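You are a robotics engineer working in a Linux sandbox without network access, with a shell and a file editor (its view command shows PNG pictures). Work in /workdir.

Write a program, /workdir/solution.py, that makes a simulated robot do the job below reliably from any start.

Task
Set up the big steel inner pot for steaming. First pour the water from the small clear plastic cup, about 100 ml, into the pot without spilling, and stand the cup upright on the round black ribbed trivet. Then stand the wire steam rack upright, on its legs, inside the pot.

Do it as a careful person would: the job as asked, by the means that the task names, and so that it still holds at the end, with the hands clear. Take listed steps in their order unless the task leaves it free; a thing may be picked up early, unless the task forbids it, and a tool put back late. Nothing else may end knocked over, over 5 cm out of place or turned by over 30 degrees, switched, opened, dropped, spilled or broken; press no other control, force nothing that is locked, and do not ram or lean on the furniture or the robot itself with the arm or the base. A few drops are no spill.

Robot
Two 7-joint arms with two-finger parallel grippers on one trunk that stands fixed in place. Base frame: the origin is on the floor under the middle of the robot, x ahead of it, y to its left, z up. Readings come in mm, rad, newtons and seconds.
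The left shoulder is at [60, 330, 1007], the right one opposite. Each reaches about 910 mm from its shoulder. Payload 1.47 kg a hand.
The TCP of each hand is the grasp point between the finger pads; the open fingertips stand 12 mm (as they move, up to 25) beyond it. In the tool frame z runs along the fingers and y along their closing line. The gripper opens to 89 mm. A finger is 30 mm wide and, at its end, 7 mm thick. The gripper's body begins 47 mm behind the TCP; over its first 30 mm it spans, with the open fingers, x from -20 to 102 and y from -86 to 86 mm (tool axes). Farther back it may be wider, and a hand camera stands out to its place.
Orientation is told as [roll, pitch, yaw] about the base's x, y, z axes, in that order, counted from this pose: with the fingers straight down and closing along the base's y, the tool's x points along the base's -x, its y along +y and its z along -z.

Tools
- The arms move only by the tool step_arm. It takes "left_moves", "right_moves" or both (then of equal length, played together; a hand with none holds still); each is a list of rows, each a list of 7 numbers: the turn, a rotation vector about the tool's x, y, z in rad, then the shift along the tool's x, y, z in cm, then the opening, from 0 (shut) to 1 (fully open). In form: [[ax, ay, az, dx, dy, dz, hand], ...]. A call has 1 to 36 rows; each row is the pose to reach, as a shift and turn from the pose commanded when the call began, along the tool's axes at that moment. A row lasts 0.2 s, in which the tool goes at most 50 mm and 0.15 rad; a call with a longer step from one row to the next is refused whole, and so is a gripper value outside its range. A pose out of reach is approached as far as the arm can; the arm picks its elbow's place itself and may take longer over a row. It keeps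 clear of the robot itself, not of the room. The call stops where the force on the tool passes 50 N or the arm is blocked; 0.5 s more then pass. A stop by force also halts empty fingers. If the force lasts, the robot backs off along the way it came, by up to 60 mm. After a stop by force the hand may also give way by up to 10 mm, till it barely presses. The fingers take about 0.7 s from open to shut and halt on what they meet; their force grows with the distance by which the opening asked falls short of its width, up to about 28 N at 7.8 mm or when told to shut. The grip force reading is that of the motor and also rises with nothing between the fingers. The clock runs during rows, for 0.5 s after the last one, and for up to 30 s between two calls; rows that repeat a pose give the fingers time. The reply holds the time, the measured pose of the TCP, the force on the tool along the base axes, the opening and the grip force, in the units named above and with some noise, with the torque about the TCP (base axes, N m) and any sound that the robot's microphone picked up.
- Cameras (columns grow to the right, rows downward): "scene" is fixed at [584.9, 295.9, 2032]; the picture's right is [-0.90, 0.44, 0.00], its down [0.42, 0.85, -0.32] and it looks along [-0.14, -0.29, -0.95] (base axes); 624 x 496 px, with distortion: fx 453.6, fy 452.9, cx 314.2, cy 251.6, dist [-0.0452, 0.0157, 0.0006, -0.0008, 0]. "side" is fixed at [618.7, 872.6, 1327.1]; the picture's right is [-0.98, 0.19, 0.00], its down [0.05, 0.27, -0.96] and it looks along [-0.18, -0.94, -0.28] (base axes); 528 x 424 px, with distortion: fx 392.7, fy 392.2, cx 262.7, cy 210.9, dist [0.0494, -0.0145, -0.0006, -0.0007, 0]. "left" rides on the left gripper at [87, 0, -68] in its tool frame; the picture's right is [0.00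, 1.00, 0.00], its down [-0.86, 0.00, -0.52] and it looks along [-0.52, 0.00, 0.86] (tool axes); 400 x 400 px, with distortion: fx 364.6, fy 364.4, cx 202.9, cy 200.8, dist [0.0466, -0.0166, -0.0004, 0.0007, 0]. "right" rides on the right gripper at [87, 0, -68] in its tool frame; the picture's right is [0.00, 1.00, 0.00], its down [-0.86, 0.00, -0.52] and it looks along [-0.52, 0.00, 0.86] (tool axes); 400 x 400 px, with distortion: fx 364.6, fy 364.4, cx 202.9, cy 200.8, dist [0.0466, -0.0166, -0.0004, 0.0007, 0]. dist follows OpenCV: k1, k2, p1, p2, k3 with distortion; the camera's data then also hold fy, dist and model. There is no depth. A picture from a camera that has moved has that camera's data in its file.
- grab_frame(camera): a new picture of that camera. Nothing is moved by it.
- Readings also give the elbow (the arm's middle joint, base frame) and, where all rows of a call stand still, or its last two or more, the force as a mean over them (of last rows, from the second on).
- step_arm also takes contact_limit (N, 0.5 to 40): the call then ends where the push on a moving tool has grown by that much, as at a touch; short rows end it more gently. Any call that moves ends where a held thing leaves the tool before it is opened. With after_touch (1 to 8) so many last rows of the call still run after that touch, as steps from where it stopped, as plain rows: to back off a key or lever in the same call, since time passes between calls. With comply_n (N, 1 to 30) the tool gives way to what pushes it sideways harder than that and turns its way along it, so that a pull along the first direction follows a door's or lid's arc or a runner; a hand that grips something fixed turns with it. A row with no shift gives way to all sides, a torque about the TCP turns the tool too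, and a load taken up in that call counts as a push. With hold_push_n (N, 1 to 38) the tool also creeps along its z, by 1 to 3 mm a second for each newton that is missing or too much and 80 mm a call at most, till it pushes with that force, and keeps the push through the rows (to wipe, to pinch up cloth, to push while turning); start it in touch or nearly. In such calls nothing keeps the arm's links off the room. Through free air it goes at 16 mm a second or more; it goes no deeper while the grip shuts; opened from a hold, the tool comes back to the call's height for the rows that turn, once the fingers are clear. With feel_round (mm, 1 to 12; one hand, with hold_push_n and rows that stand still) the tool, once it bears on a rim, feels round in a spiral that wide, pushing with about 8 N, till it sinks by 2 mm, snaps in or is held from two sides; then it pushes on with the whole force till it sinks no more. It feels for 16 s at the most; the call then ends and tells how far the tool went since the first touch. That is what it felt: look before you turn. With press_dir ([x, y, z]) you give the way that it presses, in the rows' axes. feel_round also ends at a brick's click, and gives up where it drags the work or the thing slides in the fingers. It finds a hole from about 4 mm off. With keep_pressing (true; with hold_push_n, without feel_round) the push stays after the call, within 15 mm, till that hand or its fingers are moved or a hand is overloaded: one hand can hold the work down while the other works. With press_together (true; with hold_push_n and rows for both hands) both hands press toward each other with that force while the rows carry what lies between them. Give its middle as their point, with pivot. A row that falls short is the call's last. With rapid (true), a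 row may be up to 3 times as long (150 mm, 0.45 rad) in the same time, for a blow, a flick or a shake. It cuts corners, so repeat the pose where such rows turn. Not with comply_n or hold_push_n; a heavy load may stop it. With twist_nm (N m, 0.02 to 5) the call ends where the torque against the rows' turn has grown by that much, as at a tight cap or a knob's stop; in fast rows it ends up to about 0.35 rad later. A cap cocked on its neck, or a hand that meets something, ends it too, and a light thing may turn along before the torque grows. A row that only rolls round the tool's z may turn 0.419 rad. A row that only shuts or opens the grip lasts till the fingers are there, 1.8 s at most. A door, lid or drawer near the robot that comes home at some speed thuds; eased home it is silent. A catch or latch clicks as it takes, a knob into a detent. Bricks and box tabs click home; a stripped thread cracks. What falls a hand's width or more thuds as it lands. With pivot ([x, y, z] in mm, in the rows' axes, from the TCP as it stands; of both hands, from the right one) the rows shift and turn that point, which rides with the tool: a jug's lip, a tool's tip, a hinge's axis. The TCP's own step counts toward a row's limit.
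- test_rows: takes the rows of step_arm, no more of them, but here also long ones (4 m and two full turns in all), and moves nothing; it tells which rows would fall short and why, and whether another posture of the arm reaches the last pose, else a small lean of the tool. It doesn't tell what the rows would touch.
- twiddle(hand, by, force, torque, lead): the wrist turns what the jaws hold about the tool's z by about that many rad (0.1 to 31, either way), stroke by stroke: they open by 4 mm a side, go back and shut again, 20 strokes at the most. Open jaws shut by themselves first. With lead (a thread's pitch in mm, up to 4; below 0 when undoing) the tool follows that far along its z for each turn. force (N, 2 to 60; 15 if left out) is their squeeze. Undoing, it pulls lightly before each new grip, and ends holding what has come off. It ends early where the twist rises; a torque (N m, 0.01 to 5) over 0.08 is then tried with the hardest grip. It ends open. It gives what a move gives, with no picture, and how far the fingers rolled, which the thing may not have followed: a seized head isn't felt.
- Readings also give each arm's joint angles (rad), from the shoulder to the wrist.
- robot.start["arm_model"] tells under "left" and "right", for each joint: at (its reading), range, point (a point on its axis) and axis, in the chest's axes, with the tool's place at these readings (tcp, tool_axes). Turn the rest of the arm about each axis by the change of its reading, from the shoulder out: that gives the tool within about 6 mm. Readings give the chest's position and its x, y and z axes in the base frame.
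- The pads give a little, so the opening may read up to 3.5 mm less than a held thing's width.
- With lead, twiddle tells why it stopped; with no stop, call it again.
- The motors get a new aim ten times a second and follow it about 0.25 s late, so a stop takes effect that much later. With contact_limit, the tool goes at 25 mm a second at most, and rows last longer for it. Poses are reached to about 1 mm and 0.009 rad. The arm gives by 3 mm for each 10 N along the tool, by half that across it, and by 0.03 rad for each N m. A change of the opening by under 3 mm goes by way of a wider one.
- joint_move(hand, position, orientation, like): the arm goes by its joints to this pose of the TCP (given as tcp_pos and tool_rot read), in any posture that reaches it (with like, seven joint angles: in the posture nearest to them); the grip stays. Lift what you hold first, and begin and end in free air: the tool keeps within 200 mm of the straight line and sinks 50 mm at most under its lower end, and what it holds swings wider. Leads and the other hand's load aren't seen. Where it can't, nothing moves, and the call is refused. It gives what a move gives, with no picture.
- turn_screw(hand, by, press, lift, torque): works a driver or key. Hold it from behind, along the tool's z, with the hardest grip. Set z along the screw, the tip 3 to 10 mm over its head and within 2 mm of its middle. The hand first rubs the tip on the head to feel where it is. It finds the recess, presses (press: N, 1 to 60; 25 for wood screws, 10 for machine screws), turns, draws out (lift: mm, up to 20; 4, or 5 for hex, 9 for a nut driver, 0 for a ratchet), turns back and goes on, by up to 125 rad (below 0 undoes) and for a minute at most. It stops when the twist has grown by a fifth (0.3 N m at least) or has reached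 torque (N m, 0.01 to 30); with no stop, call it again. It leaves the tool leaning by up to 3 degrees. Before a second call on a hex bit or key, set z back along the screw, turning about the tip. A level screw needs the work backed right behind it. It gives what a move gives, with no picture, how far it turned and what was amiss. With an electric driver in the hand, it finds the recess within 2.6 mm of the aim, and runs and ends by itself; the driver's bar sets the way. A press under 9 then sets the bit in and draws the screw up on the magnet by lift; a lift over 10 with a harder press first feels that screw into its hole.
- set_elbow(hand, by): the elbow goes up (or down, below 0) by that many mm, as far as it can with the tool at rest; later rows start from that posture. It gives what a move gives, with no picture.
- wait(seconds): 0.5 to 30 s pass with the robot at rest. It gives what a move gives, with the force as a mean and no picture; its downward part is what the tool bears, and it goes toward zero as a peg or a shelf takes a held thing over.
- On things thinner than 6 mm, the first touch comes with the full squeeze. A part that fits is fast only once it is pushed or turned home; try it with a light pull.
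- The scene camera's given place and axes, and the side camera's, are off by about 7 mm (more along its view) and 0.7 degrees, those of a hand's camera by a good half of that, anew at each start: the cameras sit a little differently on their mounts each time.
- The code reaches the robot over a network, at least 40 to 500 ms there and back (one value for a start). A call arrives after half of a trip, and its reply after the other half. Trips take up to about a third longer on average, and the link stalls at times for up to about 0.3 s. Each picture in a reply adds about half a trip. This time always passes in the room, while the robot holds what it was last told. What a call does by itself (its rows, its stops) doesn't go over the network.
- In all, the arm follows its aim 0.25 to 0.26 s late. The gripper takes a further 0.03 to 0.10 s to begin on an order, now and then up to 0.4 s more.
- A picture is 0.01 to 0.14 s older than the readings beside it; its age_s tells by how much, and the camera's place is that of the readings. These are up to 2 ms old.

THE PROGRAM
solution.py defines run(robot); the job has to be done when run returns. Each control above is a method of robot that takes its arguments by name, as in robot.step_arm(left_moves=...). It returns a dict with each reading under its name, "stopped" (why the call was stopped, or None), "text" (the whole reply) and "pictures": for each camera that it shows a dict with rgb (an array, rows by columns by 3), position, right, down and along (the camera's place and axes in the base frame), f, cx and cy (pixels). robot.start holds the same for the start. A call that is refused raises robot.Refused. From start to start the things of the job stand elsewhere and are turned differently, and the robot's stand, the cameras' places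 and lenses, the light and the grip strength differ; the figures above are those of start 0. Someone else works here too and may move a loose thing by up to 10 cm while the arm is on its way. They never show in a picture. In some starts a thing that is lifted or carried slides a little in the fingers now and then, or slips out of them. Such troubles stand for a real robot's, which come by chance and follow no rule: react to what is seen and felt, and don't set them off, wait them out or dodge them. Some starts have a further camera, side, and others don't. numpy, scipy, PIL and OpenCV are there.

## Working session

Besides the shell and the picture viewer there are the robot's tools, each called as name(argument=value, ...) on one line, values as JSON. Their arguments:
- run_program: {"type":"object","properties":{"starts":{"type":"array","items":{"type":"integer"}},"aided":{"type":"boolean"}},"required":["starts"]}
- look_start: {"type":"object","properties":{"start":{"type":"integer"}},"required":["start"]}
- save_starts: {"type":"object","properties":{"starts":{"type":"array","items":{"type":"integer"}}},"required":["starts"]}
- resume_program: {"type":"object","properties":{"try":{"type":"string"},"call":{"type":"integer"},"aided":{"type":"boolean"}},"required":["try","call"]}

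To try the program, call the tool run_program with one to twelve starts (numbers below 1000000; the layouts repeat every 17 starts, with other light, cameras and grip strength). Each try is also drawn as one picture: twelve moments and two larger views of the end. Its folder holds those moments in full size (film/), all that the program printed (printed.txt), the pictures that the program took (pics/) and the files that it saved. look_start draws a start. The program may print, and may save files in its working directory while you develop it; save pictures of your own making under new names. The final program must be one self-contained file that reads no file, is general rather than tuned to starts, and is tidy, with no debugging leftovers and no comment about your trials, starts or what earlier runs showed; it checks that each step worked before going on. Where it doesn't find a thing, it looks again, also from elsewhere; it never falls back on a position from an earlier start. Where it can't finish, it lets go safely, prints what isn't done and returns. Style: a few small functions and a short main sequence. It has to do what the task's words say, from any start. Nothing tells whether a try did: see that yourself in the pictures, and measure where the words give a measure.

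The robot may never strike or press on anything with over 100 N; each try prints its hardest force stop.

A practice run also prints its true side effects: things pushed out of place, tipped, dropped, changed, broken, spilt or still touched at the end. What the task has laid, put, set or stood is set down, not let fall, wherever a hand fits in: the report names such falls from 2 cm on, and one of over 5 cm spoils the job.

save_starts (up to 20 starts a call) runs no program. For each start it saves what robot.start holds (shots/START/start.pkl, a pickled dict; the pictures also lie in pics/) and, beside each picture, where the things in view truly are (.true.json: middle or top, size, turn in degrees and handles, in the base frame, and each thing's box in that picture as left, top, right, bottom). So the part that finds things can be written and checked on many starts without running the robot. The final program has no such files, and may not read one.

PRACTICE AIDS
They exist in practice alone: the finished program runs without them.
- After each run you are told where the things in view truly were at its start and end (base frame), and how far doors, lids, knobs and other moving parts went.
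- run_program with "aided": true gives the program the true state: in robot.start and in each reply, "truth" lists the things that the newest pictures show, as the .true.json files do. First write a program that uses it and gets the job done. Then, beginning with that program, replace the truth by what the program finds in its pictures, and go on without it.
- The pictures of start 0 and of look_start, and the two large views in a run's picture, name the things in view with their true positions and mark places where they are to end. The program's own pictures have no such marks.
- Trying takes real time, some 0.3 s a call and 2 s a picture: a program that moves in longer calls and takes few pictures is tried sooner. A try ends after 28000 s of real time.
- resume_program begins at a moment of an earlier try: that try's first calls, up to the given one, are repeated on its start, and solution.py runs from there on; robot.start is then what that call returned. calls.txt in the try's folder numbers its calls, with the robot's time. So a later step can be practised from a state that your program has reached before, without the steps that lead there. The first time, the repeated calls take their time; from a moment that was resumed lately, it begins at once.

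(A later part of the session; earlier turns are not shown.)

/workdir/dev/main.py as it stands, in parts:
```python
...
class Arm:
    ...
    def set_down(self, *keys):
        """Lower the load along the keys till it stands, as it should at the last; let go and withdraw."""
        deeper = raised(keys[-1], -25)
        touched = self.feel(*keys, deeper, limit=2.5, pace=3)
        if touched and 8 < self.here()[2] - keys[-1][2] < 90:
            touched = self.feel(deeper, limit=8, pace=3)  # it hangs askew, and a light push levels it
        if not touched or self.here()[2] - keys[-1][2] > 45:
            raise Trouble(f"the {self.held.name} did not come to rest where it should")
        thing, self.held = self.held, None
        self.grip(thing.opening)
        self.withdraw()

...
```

```bash
cd /workdir; cp dev/main.py solution.py; for s in 6180 105; do echo == $s; grep -E "HELD steam|SAG|Trouble|^r.*stopped|Not done" runs/017_start$s/printed.txt | cut -c1-110; done
```

```text
== 6180
r 71.5 n 14 [ -17  369 1209   15   36] off [ 2.000e-01  2.000e-01 -1.363e+02  1.000e-01 -3.000e-01] w 0.1 stop
Trouble: the steam rack slipped out of the fingers
    HELD steam rack [-9.9  0.5 37.6] tilt 1 lean 15 z 1213 [1148.0, 1201.0]
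  SAG 15.5
Trouble: the steam rack has slid to the fingertips
    HELD steam rack [-8.9 -0.1 37.2] tilt 1 lean 15 z 1209 [1145.0, 1197.0]
r 132.3 n 100 [-18 364 918  15  34] off [-0.1  0.7 56.   0.1 -0.2] w 70.3 stopped in row 16 (right hand): the 
    HELD steam rack [-9.4  0.6 36.8] tilt 0 lean 15 z 974 [910.0, 962.0]
r 133.8 n 21 [-18 364 918  15  34] off [ 0.   0.5 55.9  0.3 -0.3] w 70.3 stopped in row 4 (right hand): the fo
    HELD steam rack [-9.5  0.3 37.7] tilt 0 lean 15 z 974 [910.0, 961.0]
    HELD steam rack [-2.  -0.   8.3] tilt 0 lean 15 z 1208 [1174.0, 1225.0]
  SAG -13.3
    HELD steam rack [-2.1 -0.5  8.3] tilt 0 lean 15 z 1213 [1178.0, 1230.0]
r 199.4 n 100 [ 25 596 922  15   0] off [-0.   0.9 25.6 -0.2  0.2] w 69.3 stopped in row 26 (right hand): the 
    HELD steam rack [-1.8  0.1  8.4] tilt 0 lean 15 z 948 [914.0, 965.0]
== 105
    HELD steam rack [-9.   0.1 36.2] tilt 1 lean 16 z 1209 [1146.0, 1199.0]
  SAG 18.5
Trouble: the steam rack has slid to the fingertips
    HELD steam rack [-8.9  0.3 37.6] tilt 0 lean 15 z 1211 [1147.0, 1198.0]
r 107.5 n 100 [-20 406 918  15  42] off [ 0.1  0.9 54.8 -0.2 -0.4] w 70.4 stopped in row 15 (right hand): the 
    HELD steam rack [-9.1  0.4 36.7] tilt 0 lean 15 z 973 [910.0, 960.0]
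r 110.1 n 21 [-20 406 918  15  42] off [ 0.1  0.9 54.6  0.  -0.3] w 70.4 stopped in row 5 (right hand): the fo
    HELD steam rack [-9.1  0.4 36.5] tilt 0 lean 15 z 973 [910.0, 960.0]
    HELD steam rack [-1.6 -0.3  9.1] tilt 1 lean 15 z 1210 [1175.0, 1228.0]
  SAG -13.6
    HELD steam rack [-2.   0.4  8.6] tilt 0 lean 15 z 1208 [1174.0, 1224.0]
r 186.9 n 99 [ 29 618 922  15   0] off [-0.   0.7 25.2 -0.2 -0.3] w 68.9 stopped in row 26 (right hand): the f
    HELD steam rack [-2.1 -0.2  7.9] tilt 0 lean 15 z 947 [914.0, 964.0]
```

```bash
cd /workdir/dev; sed -i 's/self.here()\[2\] - keys\[-1\]\[2\] > 45:/self.here()[2] - keys[-1][2] > 36:/' main.py; sed -n '172,215p;278,365p;478,590p' main.py; awk 'length>120' main.py
```

```text
class Arm:
    """One arm. Its poses are keys: the TCP's bearing and radius from the shoulder, its height,
    the tool's lean from the vertical toward its camera, and its twist from the bearing."""

    FINGERS_DOWN = np.diag([-1.0, 1.0, -1.0])

    def __init__(self, robot, side):
        self.robot, self.side, self.reading = robot, side, robot.start
        self.shoulder = np.add(robot.start["arm_model"][side]["point"][0], robot.start["chest position"])
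        self.outward = np.sign(self.shoulder[1])
        self.opening = 1.0
        self.held = None      # the thing in the fingers
        self.grasp = None     # the key at which it was taken
        self.trail = []       # the keys of a way in among the things, to come back by
        self.mount = self.camera_error(robot.start["pictures"][side])

    def camera_error(self, picture):
        """How far the hand camera sits from its given place, told by where it sees the open fingers."""
        tcp, axes = self.pose()
        view, fingers = View(picture, tcp, grain=0.45), np.vstack([FINGER, FINGER * [1, -1, 1]]) @ axes.T
        seen = view.fit(fingers, np.r_[tcp, 0], [12, 12, 12, 0])
        return view.axes @ (tcp - seen[:3]) if view.match(fingers, seen[None])[0] > 0.5 else np.zeros(3)

    def look(self, point):
        return View(self.robot.grab_frame(camera=self.side)["pictures"][self.side], point, self.mount)

    def spot(self, thing, near, span=130, whole=False):
        """The thing's place as the hand camera sees it now, or None.
        In a wide view other round things show too, so one in an unexpected place must have its colours."""
        view = self.look(near)
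        view.hide_hand(self.held is CUP)
        for score, place in view.search(thing, near, span, whole):
            doubtful = whole and distance(place, near) > 40 and view.odd_colour(thing, place) > 0.65
            if score > thing.sure and not doubtful:
                return place
        return None

    def pose(self):
        turn = Rotation.from_euler("xyz", self.reading[self.side + "_tool_rot"]).as_matrix()
        return np.array(self.reading[self.side + "_tcp_pos"], float), turn @ self.FINGERS_DOWN

    def width(self):
            raise Trouble("the place is out of reach")
        return False

    def way_in(self):
        """The part of the trail that lies behind the hand."""
        passed = abs(np.array(self.trail) - self.here()).sum(1).argmin() if self.trail else 0
        return self.trail[:max(passed, 1)]

    def withdraw(self):
        """Come out from among the things by the way that led in."""
        if self.trail:
            self.follow(self.path(self.way_in()[::-1], 20))
            self.trail = []

    def grip(self, opening):
        if opening != self.opening:
            self.opening = opening
            self.send([np.zeros(6)])

    def rest(self, seconds):
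        self.reading = self.robot.wait(seconds=seconds)

    def weigh(self):
        """The load's weight in newtons."""
        self.rest(3)
        return -self.reading[self.side + "_mean force"][2]

    def park(self):
        """Draw the hand in and swing it aside, out of the scene camera's and the other arm's way."""
        bearing, aside = self.here()[0], [75 * self.outward, 280, HIGH, 0, 0]
        if abs(self.here() - aside).max() > 10:
            self.go([bearing, 280, HIGH, 10, 0], aside)

    def lookout(self, place):
        """The key from which the hand camera looks down on a place from high above."""
        bearing, radius = self.key(place, HIGH)[:2]
        return [bearing, np.interp(radius, [250, 700], [280, 560]), HIGH, np.interp(radius, [250, 700], [15, 45]), 0]

    def stance(self, place, z, leans, twists, pot):
        """Of the keys at this place, the plainest that is in reach and keeps the gripper off the pot."""
        def merit(key):
            tcp, axes = self.frame(key)
            corners = tcp + GRIPPER @ axes.T
            room = distance(corners.T, pot).min() - POT_RADIUS
            return min(room, 15) + min(reach(*key[2:]) - key[1], 0) - abs(key[3] - leans[0]) / 4 - abs(key[4]) / 30

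        return max((self.key(place, z, lean, twist) for lean in leans for twist in twists if abs(twist) <= 150),
                   key=merit)

    def set_down(self, *keys):
        """Lower the load along the keys till it stands, as it should at the last; let go and withdraw."""
        deeper = raised(keys[-1], -25)
        touched = self.feel(*keys, deeper, limit=2.5, pace=3)
        if touched and 8 < self.here()[2] - keys[-1][2] < 90:
            touched = self.feel(deeper, limit=8, pace=3)  # it hangs askew, and a light push levels it
        if not touched or self.here()[2] - keys[-1][2] > 36:
            raise Trouble(f"the {self.held.name} did not come to rest where it should")
        thing, self.held = self.held, None
        self.grip(thing.opening)
        self.withdraw()

    def let_go(self):
        """Come out from among the things, and put a load back where it was taken."""
        self.rest(1)
        if self.width() < 3:
            self.held = None
        self.withdraw()
        if self.held:
            self.go(hovering(self.grasp, self.held))
            self.set_down(self.grasp)
        self.grip(1.0)


def raised(key, by):
    return key + [0, 0, by, 0, 0]


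def hovering(key, thing):
    return raised(key, thing.hover - key[2])


# ---------------------------------------------------------------- the job

class Job:
    """The two arms, of which one works at a time, and where each thing was last seen."""

    TWISTS = range(-150, 151, 10)


def look_round(job):
    """Note each thing's likeliest place. What the arms hide in one picture shows in the other."""
    pictures = job.robot.start["pictures"]["scene"], job.scene()
    for thing in (POT, TRIVET, CUP, RACK):
        found = job.overview(thing, *pictures)
        if found:
            job.places[thing] = found[0]


def cup_over(job, target):
    """Bring the cup over the target, picking it up if need be, and return the arm and the target's place."""
    arm = job.holder(CUP)
    if arm is None:
        for thing in (POT, TRIVET, CUP):
            job.locate(thing)
        arm = job.pick_up(CUP, POT, TRIVET)
    lean = min(arm.grasp[3] + 15, CUP.leans[0])  # the camera sees past the cup, which is far from spilling
    return arm, job.home_in(arm, target, lambda place: arm.key(place, CUP.hover, lean))


def pouring_key(arm, pot, tilt):
    """The key that keeps the cup's lip over the pot's middle, and the gripper just over the pot's rim."""
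    lean = arm.grasp[3] + tilt
    key = arm.key(pot, pot[2] + np.interp(lean, [8, 23, 43, 68, 88, 108], [70, 65, 58, 60, 82, 115]), lean)
    key[1] += np.interp(tilt, [30, 95], [35, 5])
    return key


def pour(job):
    arm, pot = cup_over(job, POT)
    if arm.feel(*(pouring_key(arm, pot, tilt) for tilt in range(15, 101, 5)), limit=6, pace=11):
        raise Trouble("the hand touched something while pouring")
    arm.rest(3)  # the last drops run out
    arm.withdraw()
    if arm.weigh() > 0.6:
        raise Trouble("there is still water in the cup")


def stand_cup(job):
    arm, trivet = cup_over(job, TRIVET)
    goal = trivet + [0, 0, CUP.height, 0]
    key = arm.stance(goal, goal[2] - CUP.depth, [arm.grasp[3]], job.TWISTS, job.places[POT])
    arm.go(hovering(key, CUP))
    arm.set_down(raised(key, 40), key)
    job.places[CUP] = goal
    if distance(job.locate(CUP), job.locate(TRIVET)) > 55:
        job.places[CUP][2] = COUNTER + CUP.height
        raise Trouble("the cup does not stand on the trivet")


def inserting_key(arm, pot, z):
    """The key on the pot's axis, with the rack as near to level as the arm's reach allows."""
    key = arm.key(pot, z, RACK.leans[0])
    while reach(*key[2:]) < key[1] and key[3] < 50:
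        key[3] += 0.5
    return key


def rack_sag(arm):
    """How far under the TCP the lifted rack hangs, told by its middle wires, be they level or askew."""
    tcp, axes = arm.pose()
    place = np.r_[tcp, np.degrees(np.arctan2(axes[1, 0], axes[0, 0]))]
    view, sightings = arm.look(place), []
    for slope in (-0.4, 0, 0.4):
        wires = np.vstack([line([10, y, 10 * slope], [55, y, 55 * slope], 20) for y in (-33, 0, 33)])
        seen = view.fit(wires, place, [4, 4, 30, 4])
        sightings.append((view.match(wires, seen[None])[0], tcp[2] - seen[2]))
    return max(sightings)[1]


def stand_rack(job):
    arm = job.holder(RACK)
    if arm is None:
        if distance(job.locate(POT), job.locate(RACK)) < 30:
            return
        arm = job.pick_up(RACK, POT)
        if rack_sag(arm) > 9:
            raise Trouble("the steam rack has slid to the fingertips")
    pot = job.home_in(arm, POT, lambda place: inserting_key(arm, place, RACK.hover))
    top = POT_FLOOR + RACK.height
    arm.set_down(*(inserting_key(arm, pot, z) for z in np.linspace(RACK.hover, top - RACK.depth, 12)))
    job.places[RACK] = np.r_[pot[:2], top, 0]
    if distance(job.locate(RACK), pot) > 30:
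        raise Trouble("the steam rack does not stand in the pot")


STEPS = [("look over the counter", look_round),
         ("pour the water into the pot", pour),
         ("stand the cup on the trivet", stand_cup),
         ("stand the steam rack in the pot", stand_rack)]


def run(robot):
    job = Job(robot)
    for number, (_, step) in enumerate(STEPS):
        if not job.attempt(step):
            print("Not done:", "; ".join(name for name, _ in STEPS[number:]))
            break
    for arm in job.arms:
        with suppress(Trouble, robot.Refused):
            arm.park()
```

```bash
cd /workdir; cp dev/main.py solution.py; md5sum solution.py
```

```text
114bc72bdaec0d393835af74647a5d3b  solution.py
```

run_program(starts=[17000,17001,17002,17003,17004,17005,17006,17007,17008,17009,17010,17011])

```text
start 17000: the program ran to its end; ended at 272 s after 83 calls; force stops 0; side effects: none; picture: runs/018_start17000/film.png
truly, at the start (base frame, mm): rice cup middle [446.0, 200.0, 940.0], turned 62.0 degrees; inner pot middle [650.0, 20.0, 992.0], turned -90.0 degrees; trivet middle [670.0, 290.0, 919.0], turned -90.0 degrees; steam rack middle [465.0, -321.0, 935.0], turned 127.0 degrees; inner pot top [650.0, 20.0, 914.0], turned -90.0 degrees
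truly, at the end (base frame, mm): rice cup middle [670.0, 291.0, 958.0], turned 74.0 degrees; inner pot middle [650.0, 20.0, 992.0], turned -90.0 degrees; trivet middle [670.0, 290.0, 919.0], turned -90.0 degrees; steam rack middle [648.0, 20.0, 939.0], turned -150.0 degrees; inner pot top [650.0, 20.0, 914.0], turned -90.0 degrees
truly, parts that move: plus key slides from 0 (shut) to 2 (open) mm: -0 at the start, -0 to -0 on the way, -0 at the end; minus key slides from 0 (shut) to 2 (open) mm: -0 at the start, -0 to -0 on the way, -0 at the end; box near outer flap turns from 0 (shut) to 150 (open) degrees: 6.4 at the start, 6.4 to 6.4 on the way, 6.4 at the end; top drawer unit drawer slides from 0 (shut) to 475 (open) mm: 0 at the start, 0 to 0 on the way, 0 at the end; second drawer unit drawer slides from 0 (shut) to 475 (open) mm: 0 at the start, 0 to 0 on the way, 0 at the end; steam key slides from 0 (shut) to 2 (open) mm: -0 at the start, -0 to -0 on the way, -0 at the end; meat key slides from 0 (shut) to 2 (open) mm: -0 at the start, -0 to -0 on the way, -0 at the end; rice key slides from 0 (shut) to 2 (open) mm: -0 at the start, -0 to -0 on the way, -0 at the end
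Trouble: the steam rack was moved, or something is in the way

start 17001: the program ran to its end; ended at 254 s after 66 calls; force stops 0; side effects: none; picture: runs/018_start17001/film.png
truly, at the start (base frame, mm): rice cup middle [471.0, 254.0, 940.0], turned -81.0 degrees; inner pot middle [719.0, 9.0, 992.0], turned 89.0 degrees; trivet middle [670.0, 240.0, 919.0], turned -90.0 degrees; steam rack middle [514.0, -428.0, 935.0], turned 175.0 degrees; inner pot top [719.0, 9.0, 914.0], turned 89.0 degrees
truly, at the end (base frame, mm): rice cup middle [671.0, 239.0, 958.0], turned -79.0 degrees; inner pot middle [719.0, 9.0, 992.0], turned 89.0 degrees; trivet middle [670.0, 240.0, 919.0], turned -90.0 degrees; steam rack middle [720.0, 9.0, 939.0], turned -153.0 degrees; inner pot top [719.0, 9.0, 914.0], turned 89.0 degrees
truly, parts that move: plus key slides from 0 (shut) to 2 (open) mm: -0 at the start, -0 to -0 on the way, -0 at the end; minus key slides from 0 (shut) to 2 (open) mm: -0 at the start, -0 to -0 on the way, -0 at the end; steam key slides from 0 (shut) to 2 (open) mm: -0 at the start, -0 to -0 on the way, -0 at the end; meat key slides from 0 (shut) to 2 (open) mm: -0 at the start, -0 to -0 on the way, -0 at the end; rice key slides from 0 (shut) to 2 (open) mm: -0 at the start, -0 to -0 on the way, -0 at the end; sear key slides from 0 (shut) to 2 (open) mm: -0 at the start, -0 to -0 on the way, -0 at the end; slow key slides from 0 (shut) to 2 (open) mm: -0 at the start, -0 to -0 on the way, -0 at the end; warm key slides from 0 (shut) to 2 (open) mm: -0 at the start, -0 to -0 on the way, -0 at the end

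start 17002: the program ran to its end; ended at 212 s after 64 calls; force stops 0; side effects: none; picture: runs/018_start17002/film.png
truly, at the start (base frame, mm): rice cup middle [367.0, 370.0, 940.0], turned 26.0 degrees; inner pot middle [481.0, 509.0, 992.0], turned -45.0 degrees; trivet middle [304.0, 714.0, 919.0], turned -45.0 degrees; steam rack middle [593.0, 169.0, 935.0], turned -100.0 degrees; inner pot top [481.0, 509.0, 914.0], turned -45.0 degrees
truly, at the end (base frame, mm): rice cup middle [303.0, 713.0, 958.0], turned 176.0 degrees; inner pot middle [481.0, 509.0, 992.0], turned -45.0 degrees; trivet middle [304.0, 714.0, 919.0], turned -45.0 degrees; steam rack middle [480.0, 508.0, 939.0], turned 23.0 degrees; inner pot top [481.0, 509.0, 914.0], turned -45.0 degrees
truly, parts that move: plus key slides from 0 (shut) to 2 (open) mm: -0 at the start, -0 to -0 on the way, -0 at the end; minus key slides from 0 (shut) to 2 (open) mm: -0 at the start, -0 to -0 on the way, -0 at the end; steam key slides from 0 (shut) to 2 (open) mm: -0 at the start, -0 to -0 on the way, -0 at the end; meat key slides from 0 (shut) to 2 (open) mm: -0 at the start, -0 to -0 on the way, -0 at the end; rice key slides from 0 (shut) to 2 (open) mm: -0 at the start, -0 to -0 on the way, -0 at the end; warm key slides from 0 (shut) to 2 (open) mm: -0 at the start, -0 to -0 on the way, -0 at the end; slow key slides from 0 (shut) to 2 (open) mm: -0 at the start, -0 to -0 on the way, -0 at the end; sear key slides from 0 (shut) to 2 (open) mm: -0 at the start, -0 to -0 on the way, -0 at the end

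start 17003: the program ran to its end; ended at 235 s after 65 calls; force stops 0; side effects: none; picture: runs/018_start17003/film.png
truly, at the start (base frame, mm): rice cup middle [402.0, 402.0, 940.0], turned -160.0 degrees; inner pot middle [600.0, -30.0, 992.0], turned -90.0 degrees; trivet middle [588.0, 210.0, 919.0], turned 86.0 degrees; steam rack middle [443.0, -466.0, 935.0], turned -156.0 degrees; inner pot top [600.0, -30.0, 914.0], turned -90.0 degrees
truly, at the end (base frame, mm): rice cup middle [588.0, 207.0, 958.0], turned 175.0 degrees; inner pot middle [600.0, -30.0, 992.0], turned -90.0 degrees; trivet middle [588.0, 210.0, 919.0], turned 86.0 degrees; steam rack middle [600.0, -31.0, 939.0], turned -151.0 degrees; inner pot top [600.0, -30.0, 914.0], turned -90.0 degrees
truly, parts that move: plus key slides from 0 (shut) to 2 (open) mm: -0 at the start, -0 to -0 on the way, -0 at the end; minus key slides from 0 (shut) to 2 (open) mm: -0 at the start, -0 to -0 on the way, -0 at the end; steam key slides from 0 (shut) to 2 (open) mm: -0 at the start, -0 to -0 on the way, -0 at the end; box near outer flap turns from 0 (shut) to 150 (open) degrees: 6.4 at the start, 6.4 to 6.4 on the way, 6.4 at the end; meat key slides from 0 (shut) to 2 (open) mm: -0 at the start, -0 to -0 on the way, -0 at the end; rice key slides from 0 (shut) to 2 (open) mm: -0 at the start, -0 to -0 on the way, -0 at the end; warm key slides from 0 (shut) to 2 (open) mm: -0 at the start, -0 to -0 on the way, -0 at the end; slow key slides from 0 (shut) to 2 (open) mm: -0 at the start, -0 to -0 on the way, -0 at the end

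start 17004: the program ran to its end; ended at 265 s after 80 calls; force stops 0; side effects: none; picture: runs/018_start17004/film.png
truly, at the start (base frame, mm): rice cup middle [458.0, 311.0, 940.0], turned -145.0 degrees; inner pot middle [600.0, -30.0, 992.0], turned -90.0 degrees; trivet middle [643.0, 218.0, 919.0], turned 109.0 degrees; steam rack middle [439.0, -425.0, 935.0], turned 132.0 degrees; inner pot top [600.0, -30.0, 914.0], turned -90.0 degrees
truly, at the end (base frame, mm): rice cup middle [644.0, 218.0, 958.0], turned -153.0 degrees; inner pot middle [600.0, -30.0, 992.0], turned -90.0 degrees; trivet middle [643.0, 218.0, 919.0], turned 109.0 degrees; steam rack middle [601.0, -29.0, 939.0], turned -151.0 degrees; inner pot top [600.0, -30.0, 914.0], turned -90.0 degrees
truly, parts that move: plus key slides from 0 (shut) to 2 (open) mm: -0 at the start, -0 to -0 on the way, -0 at the end; minus key slides from 0 (shut) to 2 (open) mm: -0 at the start, -0 to -0 on the way, -0 at the end; steam key slides from 0 (shut) to 2 (open) mm: -0 at the start, -0 to -0 on the way, -0 at the end; box near outer flap turns from 0 (shut) to 150 (open) degrees: 6.4 at the start, 6.4 to 6.4 on the way, 6.4 at the end; rice key slides from 0 (shut) to 2 (open) mm: -0 at the start, -0 to -0 on the way, -0 at the end; meat key slides from 0 (shut) to 2 (open) mm: -0 at the start, -0 to -0 on the way, -0 at the end; warm key slides from 0 (shut) to 2 (open) mm: -0 at the start, -0 to -0 on the way, -0 at the end; slow key slides from 0 (shut) to 2 (open) mm: -0 at the start, -0 to -0 on the way, -0 at the end
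Trouble: the steam rack was moved, or something is in the way

start 17005: the program ran to its end; ended at 226 s after 67 calls; force stops 0; side effects: none; picture: runs/018_start17005/film.png
truly, at the start (base frame, mm): rice cup middle [498.0, 352.0, 940.0], turned 83.0 degrees; inner pot middle [594.0, -65.0, 992.0], turned -176.0 degrees; trivet middle [620.0, 190.0, 919.0], turned -90.0 degrees; steam rack middle [422.0, -411.0, 935.0], turned 107.0 degrees; inner pot top [594.0, -65.0, 914.0], turned -176.0 degrees
truly, at the end (base frame, mm): rice cup middle [627.0, 192.0, 958.0], turned 65.0 degrees; inner pot middle [594.0, -65.0, 992.0], turned -176.0 degrees; trivet middle [620.0, 190.0, 919.0], turned -90.0 degrees; steam rack middle [594.0, -64.0, 939.0], turned -153.0 degrees; inner pot top [594.0, -65.0, 914.0], turned -176.0 degrees
truly, parts that move: plus key slides from 0 (shut) to 2 (open) mm: -0 at the start, -0 to -0 on the way, -0 at the end; minus key slides from 0 (shut) to 2 (open) mm: -0 at the start, -0 to -0 on the way, -0 at the end; steam key slides from 0 (shut) to 2 (open) mm: -0 at the start, -0 to -0 on the way, -0 at the end; box near outer flap turns from 0 (shut) to 150 (open) degrees: 6.4 at the start, 6.4 to 6.4 on the way, 6.4 at the end; top drawer unit drawer slides from 0 (shut) to 475 (open) mm: 0 at the start, 0 to 0 on the way, 0 at the end; second drawer unit drawer slides from 0 (shut) to 475 (open) mm: 0 at the start, 0 to 0 on the way, 0 at the end; meat key slides from 0 (shut) to 2 (open) mm: -0 at the start, -0 to -0 on the way, -0 at the end; rice key slides from 0 (shut) to 2 (open) mm: -0 at the start, -0 to -0 on the way, -0 at the end

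start 17006: the program ran to its end; ended at 238 s after 67 calls; force stops 0; side effects: none; picture: runs/018_start17006/film.png
truly, at the start (base frame, mm): rice cup middle [314.0, -40.0, 940.0], turned 57.0 degrees; inner pot middle [545.0, -53.0, 992.0], turned -90.0 degrees; trivet middle [606.0, 188.0, 919.0], turned 94.0 degrees; steam rack middle [336.0, -426.0, 935.0], turned -148.0 degrees; inner pot top [545.0, -53.0, 914.0], turned -90.0 degrees
truly, at the end (base frame, mm): rice cup middle [607.0, 190.0, 958.0], turned 90.0 degrees; inner pot middle [545.0, -53.0, 992.0], turned -90.0 degrees; trivet middle [606.0, 188.0, 919.0], turned 94.0 degrees; steam rack middle [545.0, -50.0, 939.0], turned -150.0 degrees; inner pot top [545.0, -53.0, 914.0], turned -90.0 degrees; glass lid middle [360.0, 550.0, 935.0], turned -90.0 degrees
truly, parts that move: plus key slides from 0 (shut) to 2 (open) mm: -0 at the start, -0 to -0 on the way, -0 at the end; minus key slides from 0 (shut) to 2 (open) mm: -0 at the start, -0 to -0 on the way, -0 at the end; steam key slides from 0 (shut) to 2 (open) mm: -0 at the start, -0 to -0 on the way, -0 at the end; meat key slides from 0 (shut) to 2 (open) mm: -0 at the start, -0 to -0 on the way, -0 at the end; rice key slides from 0 (shut) to 2 (open) mm: -0 at the start, -0 to -0 on the way, -0 at the end; warm key slides from 0 (shut) to 2 (open) mm: -0 at the start, -0 to -0 on the way, -0 at the end; slow key slides from 0 (shut) to 2 (open) mm: -0 at the start, -0 to -0 on the way, -0 at the end; sear key slides from 0 (shut) to 2 (open) mm: -0 at the start, -0 to -0 on the way, -0 at the end

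start 17007: the program ran to its end; ended at 225 s after 65 calls; force stops 0; side effects: none; picture: runs/018_start17007/film.png
truly, at the start (base frame, mm): rice cup middle [237.0, 198.0, 940.0], turned -7.0 degrees; inner pot middle [450.0, -130.0, 992.0], turned -90.0 degrees; trivet middle [461.0, 125.0, 919.0], turned 92.0 degrees; steam rack middle [294.0, -452.0, 935.0], turned 176.0 degrees; inner pot top [450.0, -130.0, 914.0], turned -90.0 degrees; plus key middle [688.0, -121.0, 1068.0], slid to -0.0 (shut 0.0, open 2.0)
truly, at the end (base frame, mm): rice cup middle [464.0, 124.0, 958.0], turned -1.0 degrees; inner pot middle [450.0, -130.0, 992.0], turned -90.0 degrees; trivet middle [461.0, 125.0, 919.0], turned 92.0 degrees; steam rack middle [449.0, -129.0, 939.0], turned -153.0 degrees; inner pot top [450.0, -130.0, 914.0], turned -90.0 degrees; glass lid middle [310.0, 500.0, 935.0], turned -90.0 degrees
truly, parts that move: plus key slides from 0 (shut) to 2 (open) mm: -0 at the start, -0 to -0 on the way, -0 at the end; minus key slides from 0 (shut) to 2 (open) mm: -0 at the start, -0 to -0 on the way, -0 at the end; steam key slides from 0 (shut) to 2 (open) mm: -0 at the start, -0 to -0 on the way, -0 at the end; meat key slides from 0 (shut) to 2 (open) mm: -0 at the start, -0 to -0 on the way, -0 at the end; rice key slides from 0 (shut) to 2 (open) mm: -0 at the start, -0 to -0 on the way, -0 at the end; warm key slides from 0 (shut) to 2 (open) mm: -0 at the start, -0 to -0 on the way, -0 at the end; slow key slides from 0 (shut) to 2 (open) mm: -0 at the start, -0 to -0 on the way, -0 at the end; sear key slides from 0 (shut) to 2 (open) mm: -0 at the start, -0 to -0 on the way, -0 at the end

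start 17008: the program ran to its end; ended at 280 s after 115 calls; force stops 0; side effects: none; picture: runs/018_start17008/film.png
truly, at the start (base frame, mm): rice cup middle [56.0, 665.0, 940.0], turned -19.0 degrees; inner pot middle [481.0, 509.0, 992.0], turned -45.0 degrees; trivet middle [354.0, 726.0, 919.0], turned -134.0 degrees; steam rack middle [590.0, 167.0, 935.0], turned 57.0 degrees; inner pot top [481.0, 509.0, 914.0], turned -45.0 degrees; glass lid middle [-64.0, 856.0, 935.0], turned -45.0 degrees
truly, at the end (base frame, mm): rice cup middle [354.0, 727.0, 958.0], turned -57.0 degrees; inner pot middle [481.0, 509.0, 992.0], turned -45.0 degrees; trivet middle [354.0, 726.0, 919.0], turned -134.0 degrees; steam rack middle [481.0, 510.0, 939.0], turned 23.0 degrees; inner pot top [481.0, 509.0, 914.0], turned -45.0 degrees
truly, parts that move: plus key slides from 0 (shut) to 2 (open) mm: -0 at the start, -0 to -0 on the way, -0 at the end; minus key slides from 0 (shut) to 2 (open) mm: -0 at the start, -0 to -0 on the way, -0 at the end; steam key slides from 0 (shut) to 2 (open) mm: -0 at the start, -0 to -0 on the way, -0 at the end; meat key slides from 0 (shut) to 2 (open) mm: -0 at the start, -0 to -0 on the way, -0 at the end; rice key slides from 0 (shut) to 2 (open) mm: -0 at the start, -0 to -0 on the way, -0 at the end; warm key slides from 0 (shut) to 2 (open) mm: -0 at the start, -0 to -0 on the way, -0 at the end; slow key slides from 0 (shut) to 2 (open) mm: -0 at the start, -0 to -0 on the way, -0 at the end; sear key slides from 0 (shut) to 2 (open) mm: -0 at the start, -0 to -0 on the way, -0 at the end
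Trouble: row 1 steps farther than a row can; nothing moved

start 17009: the program ran to its end; ended at 221 s after 65 calls; force stops 0; side effects: none; picture: runs/018_start17009/film.png
truly, at the start (base frame, mm): rice cup middle [425.0, 307.0, 940.0], turned 75.0 degrees; inner pot middle [600.0, -80.0, 992.0], turned -90.0 degrees; trivet middle [618.0, 162.0, 919.0], turned -77.0 degrees; steam rack middle [413.0, -440.0, 935.0], turned -160.0 degrees; inner pot top [600.0, -80.0, 914.0], turned -90.0 degrees
truly, at the end (base frame, mm): rice cup middle [618.0, 161.0, 958.0], turned 62.0 degrees; inner pot middle [600.0, -80.0, 992.0], turned -90.0 degrees; trivet middle [618.0, 162.0, 919.0], turned -77.0 degrees; steam rack middle [600.0, -78.0, 939.0], turned -155.0 degrees; inner pot top [600.0, -80.0, 914.0], turned -90.0 degrees
truly, parts that move: plus key slides from 0 (shut) to 2 (open) mm: -0 at the start, -0 to -0 on the way, -0 at the end; minus key slides from 0 (shut) to 2 (open) mm: -0 at the start, -0 to -0 on the way, -0 at the end; steam key slides from 0 (shut) to 2 (open) mm: -0 at the start, -0 to -0 on the way, -0 at the end; meat key slides from 0 (shut) to 2 (open) mm: -0 at the start, -0 to -0 on the way, -0 at the end; top drawer unit drawer slides from 0 (shut) to 475 (open) mm: 0 at the start, 0 to 0 on the way, 0 at the end; rice key slides from 0 (shut) to 2 (open) mm: -0 at the start, -0 to -0 on the way, -0 at the end; warm key slides from 0 (shut) to 2 (open) mm: -0 at the start, -0 to -0 on the way, -0 at the end; slow key slides from 0 (shut) to 2 (open) mm: -0 at the start, -0 to -0 on the way, -0 at the end

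start 17010: the program ran to its end; ended at 360 s after 108 calls; force stops 0; side effects: rice cup is still touched; picture: runs/018_start17010/film.png
truly, at the start (base frame, mm): rice cup middle [396.0, 182.0, 940.0], turned -159.0 degrees; inner pot middle [600.0, 20.0, 992.0], turned -90.0 degrees; trivet middle [650.0, 261.0, 919.0], turned 80.0 degrees; steam rack middle [441.0, -350.0, 935.0], turned -155.0 degrees; inner pot top [600.0, 20.0, 914.0], turned -90.0 degrees
truly, at the end (base frame, mm): rice cup middle [97.0, 587.0, 1245.0], turned -49.0 degrees; inner pot middle [600.0, 20.0, 992.0], turned -90.0 degrees; trivet middle [650.0, 261.0, 919.0], turned 80.0 degrees; steam rack middle [441.0, -350.0, 935.0], turned -155.0 degrees; inner pot top [600.0, 20.0, 914.0], turned -90.0 degrees
truly, parts that move: plus key slides from 0 (shut) to 2 (open) mm: -0 at the start, -0 to -0 on the way, -0 at the end; minus key slides from 0 (shut) to 2 (open) mm: -0 at the start, -0 to -0 on the way, -0 at the end; meat key slides from 0 (shut) to 2 (open) mm: -0 at the start, -0 to -0 on the way, -0 at the end; steam key slides from 0 (shut) to 2 (open) mm: -0 at the start, -0 to -0 on the way, -0 at the end; rice key slides from 0 (shut) to 2 (open) mm: -0 at the start, -0 to -0 on the way, -0 at the end; box near outer flap turns from 0 (shut) to 150 (open) degrees: 6.4 at the start, 6.4 to 6.4 on the way, 6.4 at the end; top drawer unit drawer slides from 0 (shut) to 475 (open) mm: 0 at the start, 0 to 0 on the way, 0 at the end; second drawer unit drawer slides from 0 (shut) to 475 (open) mm: 0 at the start, 0 to 0 on the way, 0 at the end
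Trouble: the cup did not come to rest where it should
Trouble: the cup did not come to rest where it should
Trouble: the cup did not come to rest where it should
Trouble: the cup did not come to rest where it should
Trouble: the cup did not come to rest where it should
Not done: stand the cup on the trivet; stand the steam rack in the pot

start 17011: the program ran to its end; ended at 221 s after 66 calls; force stops 0; side effects: none; picture: runs/018_start17011/film.png
truly, at the start (base frame, mm): rice cup middle [456.0, 337.0, 940.0], turned -118.0 degrees; inner pot middle [650.0, -30.0, 992.0], turned -90.0 degrees; trivet middle [715.0, 237.0, 919.0], turned -1.0 degrees; steam rack middle [472.0, -382.0, 935.0], turned 38.0 degrees; inner pot top [650.0, -30.0, 914.0], turned -90.0 degrees
truly, at the end (base frame, mm): rice cup middle [709.0, 233.0, 958.0], turned -134.0 degrees; inner pot middle [650.0, -30.0, 992.0], turned -90.0 degrees; trivet middle [715.0, 237.0, 919.0], turned -1.0 degrees; steam rack middle [653.0, -32.0, 939.0], turned 27.0 degrees; inner pot top [650.0, -30.0, 914.0], turned -90.0 degrees
truly, parts that move: plus key slides from 0 (shut) to 2 (open) mm: -0 at the start, -0 to -0 on the way, -0 at the end; minus key slides from 0 (shut) to 2 (open) mm: -0 at the start, -0 to -0 on the way, -0 at the end; box near outer flap turns from 0 (shut) to 150 (open) degrees: 6.4 at the start, 6.4 to 6.4 on the way, 6.4 at the end; top drawer unit drawer slides from 0 (shut) to 475 (open) mm: 0 at the start, 0 to 0 on the way, 0 at the end; second drawer unit drawer slides from 0 (shut) to 475 (open) mm: 0 at the start, 0 to 0 on the way, 0 at the end; steam key slides from 0 (shut) to 2 (open) mm: -0 at the start, -0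 to -0 on the way, -0 at the end; meat key slides from 0 (shut) to 2 (open) mm: -0 at the start, -0 to -0 on the way, -0 at the end; rice key slides from 0 (shut) to 2 (open) mm: -0 at the start, -0 to -0 on the way, -0 at the end
```

```bash
cd /workdir; sed -n 14,44p runs/018_start17010/calls.txt | awk '{printf "%s %s %s; ",$1,$2,$4}'; echo; ls runs/018_start17010/pics | grep png | tr '\n' ' '; echo; cat runs/018_start17008/calls.txt | awk '{printf "%s %s %s; ",$1,$2,substr($4,1,4)}'; echo; ls runs/018_start17008/pics | grep png | tr '\n' ' '
python3 - <<'E'
import cv2,glob,numpy as np
f=sorted(glob.glob('runs/018_start17010/pics/*_left.png'))[4:12]
while len(f)<8: f.append(f[-1])
ims=[cv2.putText(cv2.resize(cv2.imread(x),(320,320)),x[-12:],(3,15),0,.5,(0,255,0),1) for x in f]
cv2.imwrite('/tmp/a.png',np.vstack([np.hstack(ims[:4]),np.hstack(ims[4:])]))
E
```

```text
14 57.1 grab_frame; 15 64.7 step_arm; 16 64.9 grab_frame; 17 69.1 step_arm; 18 70.9 step_arm; 19 74.1 step_arm; 20 78.0 step_arm; 21 78.2 grab_frame; 22 84.7 step_arm; 23 90.6 step_arm; 24 94.3 wait; 25 101.0 step_arm; 26 104.6 wait; 27 108.3 step_arm; 28 108.5 grab_frame; 29 110.3 step_arm; 30 116.2 step_arm; 31 121.8 step_arm; 32 123.3 step_arm; 33 125.0 step_arm; 34 126.7 wait; 35 129.4 step_arm; 36 133.5 step_arm; 37 139.8 step_arm; 38 145.8 step_arm; 39 147.4 step_arm; 40 149.2 step_arm; 41 150.8 wait; 42 153.7 step_arm; 43 157.8 step_arm; 44 158.0 grab_frame; 
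000_left.png 000_right.png 000_scene.png 000_side.png 007_scene.png 010_left.png 012_left.png 015_left.png 018_left.png 021_left.png 028_left.png 039_left.png 060_left.png 080_left.png 099_left.png 119_left.png 
1 4.3 step; 2 7.6 step; 3 9.5 wait; 4 11.2 wait; 5 12.3 step; 6 12.4 grab; 7 34.7 step; 8 38.1 step; 9 38.2 grab; 10 40.3 step; 11 42.6 step; 12 42.8 grab; 13 44.5 step; 14 49.0 step; 15 49.3 grab; 16 55.0 step; 17 56.1 step; 18 56.3 grab; 19 59.2 step; 20 64.9 step; 21 65.1 grab; 22 66.7 step; 23 70.2 step; 24 70.4 grab; 25 71.9 step; 26 73.2 step; 27 73.4 grab; 28 75.0 step; 29 79.8 step; 30 80.0 grab; 31 81.5 step; 32 83.6 step; 33 83.8 grab; 34 85.4 step; 35 88.5 step; 36 88.7 grab; 37 90.4 step; 38 92.5 step; 39 92.7 grab; 40 94.3 step; 41 97.2 step; 42 97.4 grab; 43 99.0 step; 44 101.2 step; 45 101.4 grab; 46 102.9 step; 47 105.8 step; 48 106.0 grab; 49 107.6 step; 50 109.8 step; 51 110.0 grab; 52 111.6 step; 53 114.5 step; 54 114.7 grab; 55 116.5 step; 56 117.8 step; 57 119.7 step; 58 119.9 grab; 59 127.5 step; 60 127.7 grab; 61 132.0 step; 62 133.6 step; 63 136.9 step; 64 143.6 step; 65 143.8 grab; 66 150.3 step; 67 156.2 step; 68 159.9 wait; 69 166.7 step; 70 170.3 wait; 71 174.2 step; 72 174.4 grab; 73 176.2 step; 74 182.0 step; 75 187.7 step; 76 191.9 step; 77 193.0 step; 78 196.1 step; 79 197.2 step; 80 199.3 step; 81 199.5 grab; 82 201.2 step; 83 202.5 step; 84 202.7 grab; 85 204.2 step; 86 206.7 step; 87 206.9 grab; 88 208.7 step; 89 211.6 step; 90 211.8 grab; 91 213.3 step; 92 214.5 step; 93 215.6 step; 94 219.1 step; 95 219.3 grab; 96 225.3 step; 97 230.6 step; 98 230.8 grab; 99 235.1 step; 100 236.7 step; 101 240.6 step; 102 240.8 grab; 103 246.0 step; 104 246.2 grab; 105 254.2 step; 106 261.5 step; 107 267.3 step; 108 268.4 step; 109 272.3 step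; 110 273.4 step; 111 275.1 step; 112 275.3 grab; 113 279.3 step; 114 280.4 step; 
000_left.png 000_right.png 000_scene.png 000_side.png 008_scene.png 012_left.png 016_left.png 020_left.png 024_scene.png 028_left.png 032_left.png 035_left.png 039_left.png 042_left.png 046_left.png 050_left.png 053_left.png 057_left.png 061_left.png 064_left.png 068_left.png 073_left.png 076_left.png 082_left.png 092_left.png 103_left.png 107_left.png 110_left.png 113_left.png 119_left.png 123_left.png 128_left.png 130_left.png 140_left.png 
```

View /tmp/a.png

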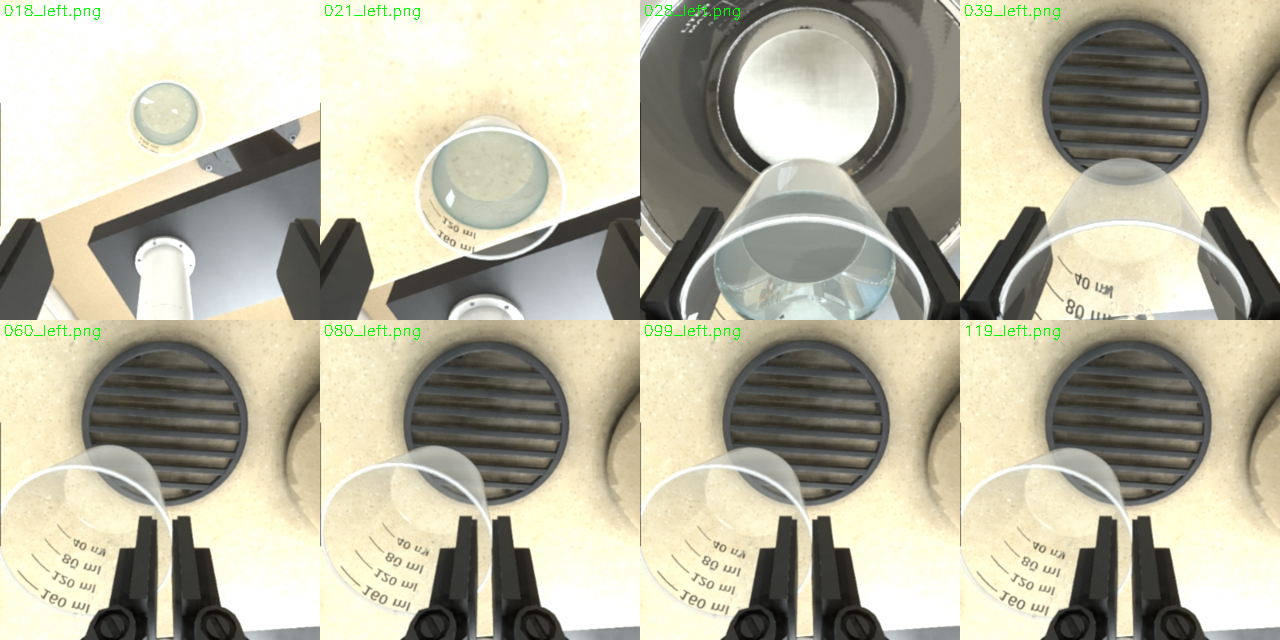

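```bash
cd /workdir; cat > dev/probe.py <<'E'


def run(robot):
    s=robot.start
    def show(r,tag):
        q=robot.grab_frame(camera='left')
        print(tag,r['time_s'],r['left_tcp_pos'],r['left_ft_force'],'w',r['left_grip_width'],r['left_gripper_force'],(r['stopped'] or '')[:200],[{k:v for k,v in t.items() if k in('centre','tilt','foot_top_z')} for t in q.get('truth',[]) if 'cup' in t['name']])
    show(s,'start')
E
cat dev/main.py dev/probe.py > solution.py
```

```text
(no output)
```

resume_program(try="018_start17010", call=31, aided=true)

```text
start 17010: the program ran to its end; ended at 122 s after 1 calls; force stops 0; side effects: rice cup is still touched; picture: runs/019_start17010/film.png
truly, at the start (base frame, mm): rice cup middle [396.0, 182.0, 940.0], turned -159.0 degrees; inner pot middle [600.0, 20.0, 992.0], turned -90.0 degrees; trivet middle [650.0, 261.0, 919.0], turned 80.0 degrees; steam rack middle [441.0, -350.0, 935.0], turned -155.0 degrees; inner pot top [600.0, 20.0, 914.0], turned -90.0 degrees
truly, at the end (base frame, mm): rice cup middle [648.0, 262.0, 1003.0], turned -138.0 degrees; inner pot middle [600.0, 20.0, 992.0], turned -90.0 degrees; trivet middle [650.0, 261.0, 919.0], turned 80.0 degrees; steam rack middle [441.0, -350.0, 935.0], turned -155.0 degrees; inner pot top [600.0, 20.0, 914.0], turned -90.0 degrees; rice key middle [841.0, 108.0, 1022.0], slid to -0.0 (shut 0.0, open 2.0); sear key middle [841.0, 108.0, 993.0], slid to -0.0 (shut 0.0, open 2.0); minus key middle [841.0, 116.0, 1068.0], slid to -0.0 (shut 0.0, open 2.0); top drawer unit drawer middle [557.0, 274.0, 780.0], slid to 0.0 (shut 0.0, open 475.0); cancel key middle [840.0, 98.0, 961.0], slid to -0.0 (shut 0.0, open 2.0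); meat key middle [839.0, 72.0, 1022.0], slid to -0.0 (shut 0.0, open 2.0); slow key middle [839.0, 72.0, 993.0], slid to -0.0 (shut 0.0, open 2.0); start key middle [838.0, 46.0, 961.0], slid to -0.0 (shut 0.0, open 2.0); steam key middle [838.0, 36.0, 1022.0], slid to -0.0 (shut 0.0, open 2.0); warm key middle [838.0, 36.0, 993.0], slid to -0.0 (shut 0.0, open 2.0); plus key middle [838.0, 28.0, 1068.0], slid to -0.0 (shut 0.0, open 2.0)
truly, parts that move: plus key slides from 0 (shut) to 2 (open) mm: -0 at the start, -0 to -0 on the way, -0 at the end; minus key slides from 0 (shut) to 2 (open) mm: -0 at the start, -0 to -0 on the way, -0 at the end; meat key slides from 0 (shut) to 2 (open) mm: -0 at the start, -0 to -0 on the way, -0 at the end; steam key slides from 0 (shut) to 2 (open) mm: -0 at the start, -0 to -0 on the way, -0 at the end; rice key slides from 0 (shut) to 2 (open) mm: -0 at the start, -0 to -0 on the way, -0 at the end; box near outer flap turns from 0 (shut) to 150 (open) degrees: 6.4 at the start, 6.4 to 6.4 on the way, 6.4 at the end; top drawer unit drawer slides from 0 (shut) to 475 (open) mm: 0 at the start, 0 to 0 on the way, 0 at the end; second drawer unit drawer slides from 0 (shut) to 475 (open) mm: 0 at the start, 0 to 0 on the way, 0 at the end
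start 121.8 [649.1, 261.7, 1011.2] [-0.4, 0.7, -0.1] w 69.2 21.3  [{'centre': [648.0, 262.0, 1003.0], 'tilt': 0, 'foot_top_z': [973.0, 1033.0]}]
```

resume_program(try="018_start17010", call=33, aided=true)

```text
start 17010: the program ran to its end; ended at 128 s after 1 calls; force stops 0; side effects: rice cup is still touched; picture: runs/020_start17010/film.png
truly, at the start (base frame, mm): rice cup middle [396.0, 182.0, 940.0], turned -159.0 degrees; inner pot middle [600.0, 20.0, 992.0], turned -90.0 degrees; trivet middle [650.0, 261.0, 919.0], turned 80.0 degrees; steam rack middle [441.0, -350.0, 935.0], turned -155.0 degrees; inner pot top [600.0, 20.0, 914.0], turned -90.0 degrees
truly, at the end (base frame, mm): rice cup middle [648.0, 262.0, 958.0], turned -138.0 degrees; inner pot middle [600.0, 20.0, 992.0], turned -90.0 degrees; trivet middle [650.0, 261.0, 919.0], turned 80.0 degrees; steam rack middle [441.0, -350.0, 935.0], turned -155.0 degrees; inner pot top [600.0, 20.0, 914.0], turned -90.0 degrees; top drawer unit drawer middle [557.0, 274.0, 780.0], slid to 0.0 (shut 0.0, open 475.0); sear key middle [841.0, 108.0, 993.0], slid to -0.0 (shut 0.0, open 2.0); cancel key middle [840.0, 98.0, 961.0], slid to -0.0 (shut 0.0, open 2.0); rice key middle [841.0, 108.0, 1022.0], slid to -0.0 (shut 0.0, open 2.0); minus key middle [841.0, 116.0, 1068.0], slid to -0.0 (shut 0.0, open 2.0); slow key middle [839.0, 72.0, 993.0], slid to -0.0 (shut 0.0, open 2.0); meat key middle [839.0, 72.0, 1022.0], slid to -0.0 (shut 0.0, open 2.0); start key middle [838.0, 46.0, 961.0], slid to -0.0 (shut 0.0, open 2.0); warm key middle [838.0, 36.0, 993.0], slid to -0.0 (shut 0.0, open 2.0); steam key middle [838.0, 36.0, 1022.0], slid to -0.0 (shut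 0.0, open 2.0); plus key middle [838.0, 28.0, 1068.0], slid to -0.0 (shut 0.0, open 2.0)
truly, parts that move: rice key slides from 0 (shut) to 2 (open) mm: -0 at the start, -0 to -0 on the way, -0 at the end; sear key slides from 0 (shut) to 2 (open) mm: -0 at the start, -0 to -0 on the way, -0 at the end; minus key slides from 0 (shut) to 2 (open) mm: -0 at the start, -0 to -0 on the way, -0 at the end; top drawer unit drawer slides from 0 (shut) to 475 (open) mm: 0 at the start, 0 to 0 on the way, 0 at the end; cancel key slides from 0 (shut) to 2 (open) mm: -0 at the start, -0 to -0 on the way, -0 at the end; meat key slides from 0 (shut) to 2 (open) mm: -0 at the start, -0 to -0 on the way, -0 at the end; slow key slides from 0 (shut) to 2 (open) mm: -0 at the start, -0 to -0 on the way, -0 at the end; start key slides from 0 (shut) to 2 (open) mm: -0 at the start, -0 to -0 on the way, -0 at the end
start 127.8 [649.0, 262.2, 966.2] [-0.4, 0.9, 0.9] w 69.6 21.5 stopped in row 5 (left hand): the force on the tool changed by as much as was asked; the commanded pose now lies on the row's line, as far along as the tool got [{'centre': [648.0, 262.0, 958.0], 'tilt': 0, 'foot_top_z': [928.0, 988.0]}]
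```

```bash
cd /workdir; cp dev/main.py solution.py
```

```text
(no output)
```

```bash
cd /workdir; ls runs/018_start17010/film; cat runs/020_start17010/calls.txt | tail -7; cat runs/018_start17010/pics/060_left.json | tr -d '\n ' | cut -c1-400; echo; cat runs/018_start17010/pics/039_left.json | tr -d '\n ' | cut -c1-400
```

```text
00_0s.png
01_19s.png
02_65s.png
03_78s.png
04_101s.png
05_123s.png
06_154s.png
07_189s.png
08_229s.png
09_259s.png
10_307s.png
11_360s.png
28 108.5 s grab_frame
29 110.3 s step_arm
30 116.2 s step_arm
31 121.8 s step_arm
32 126.1 s step_arm
33 127.8 s step_arm
34 128.0 s grab_frame
{"position":[723.8,252.5,1240.5],"right":[-0.1164,-0.9932,-0.0017],"down":[-0.9155,0.1066,0.3879],"along":[-0.385,0.0468,-0.9217],"f":364.6,"cx":202.9,"cy":200.8,"fy":364.4,"dist":[0.0466,-0.0166,-0.0004,0.0007,0],"model":"radial","age_s":0.045}

{"position":[724.8,253.0,1239.6],"right":[-0.1204,-0.9927,-0.0003],"down":[-0.9123,0.1105,0.3943],"along":[-0.3915,0.0478,-0.919],"f":364.6,"cx":202.9,"cy":200.8,"fy":364.4,"dist":[0.0466,-0.0166,-0.0004,0.0007,0],"model":"radial","age_s":0.028}
```

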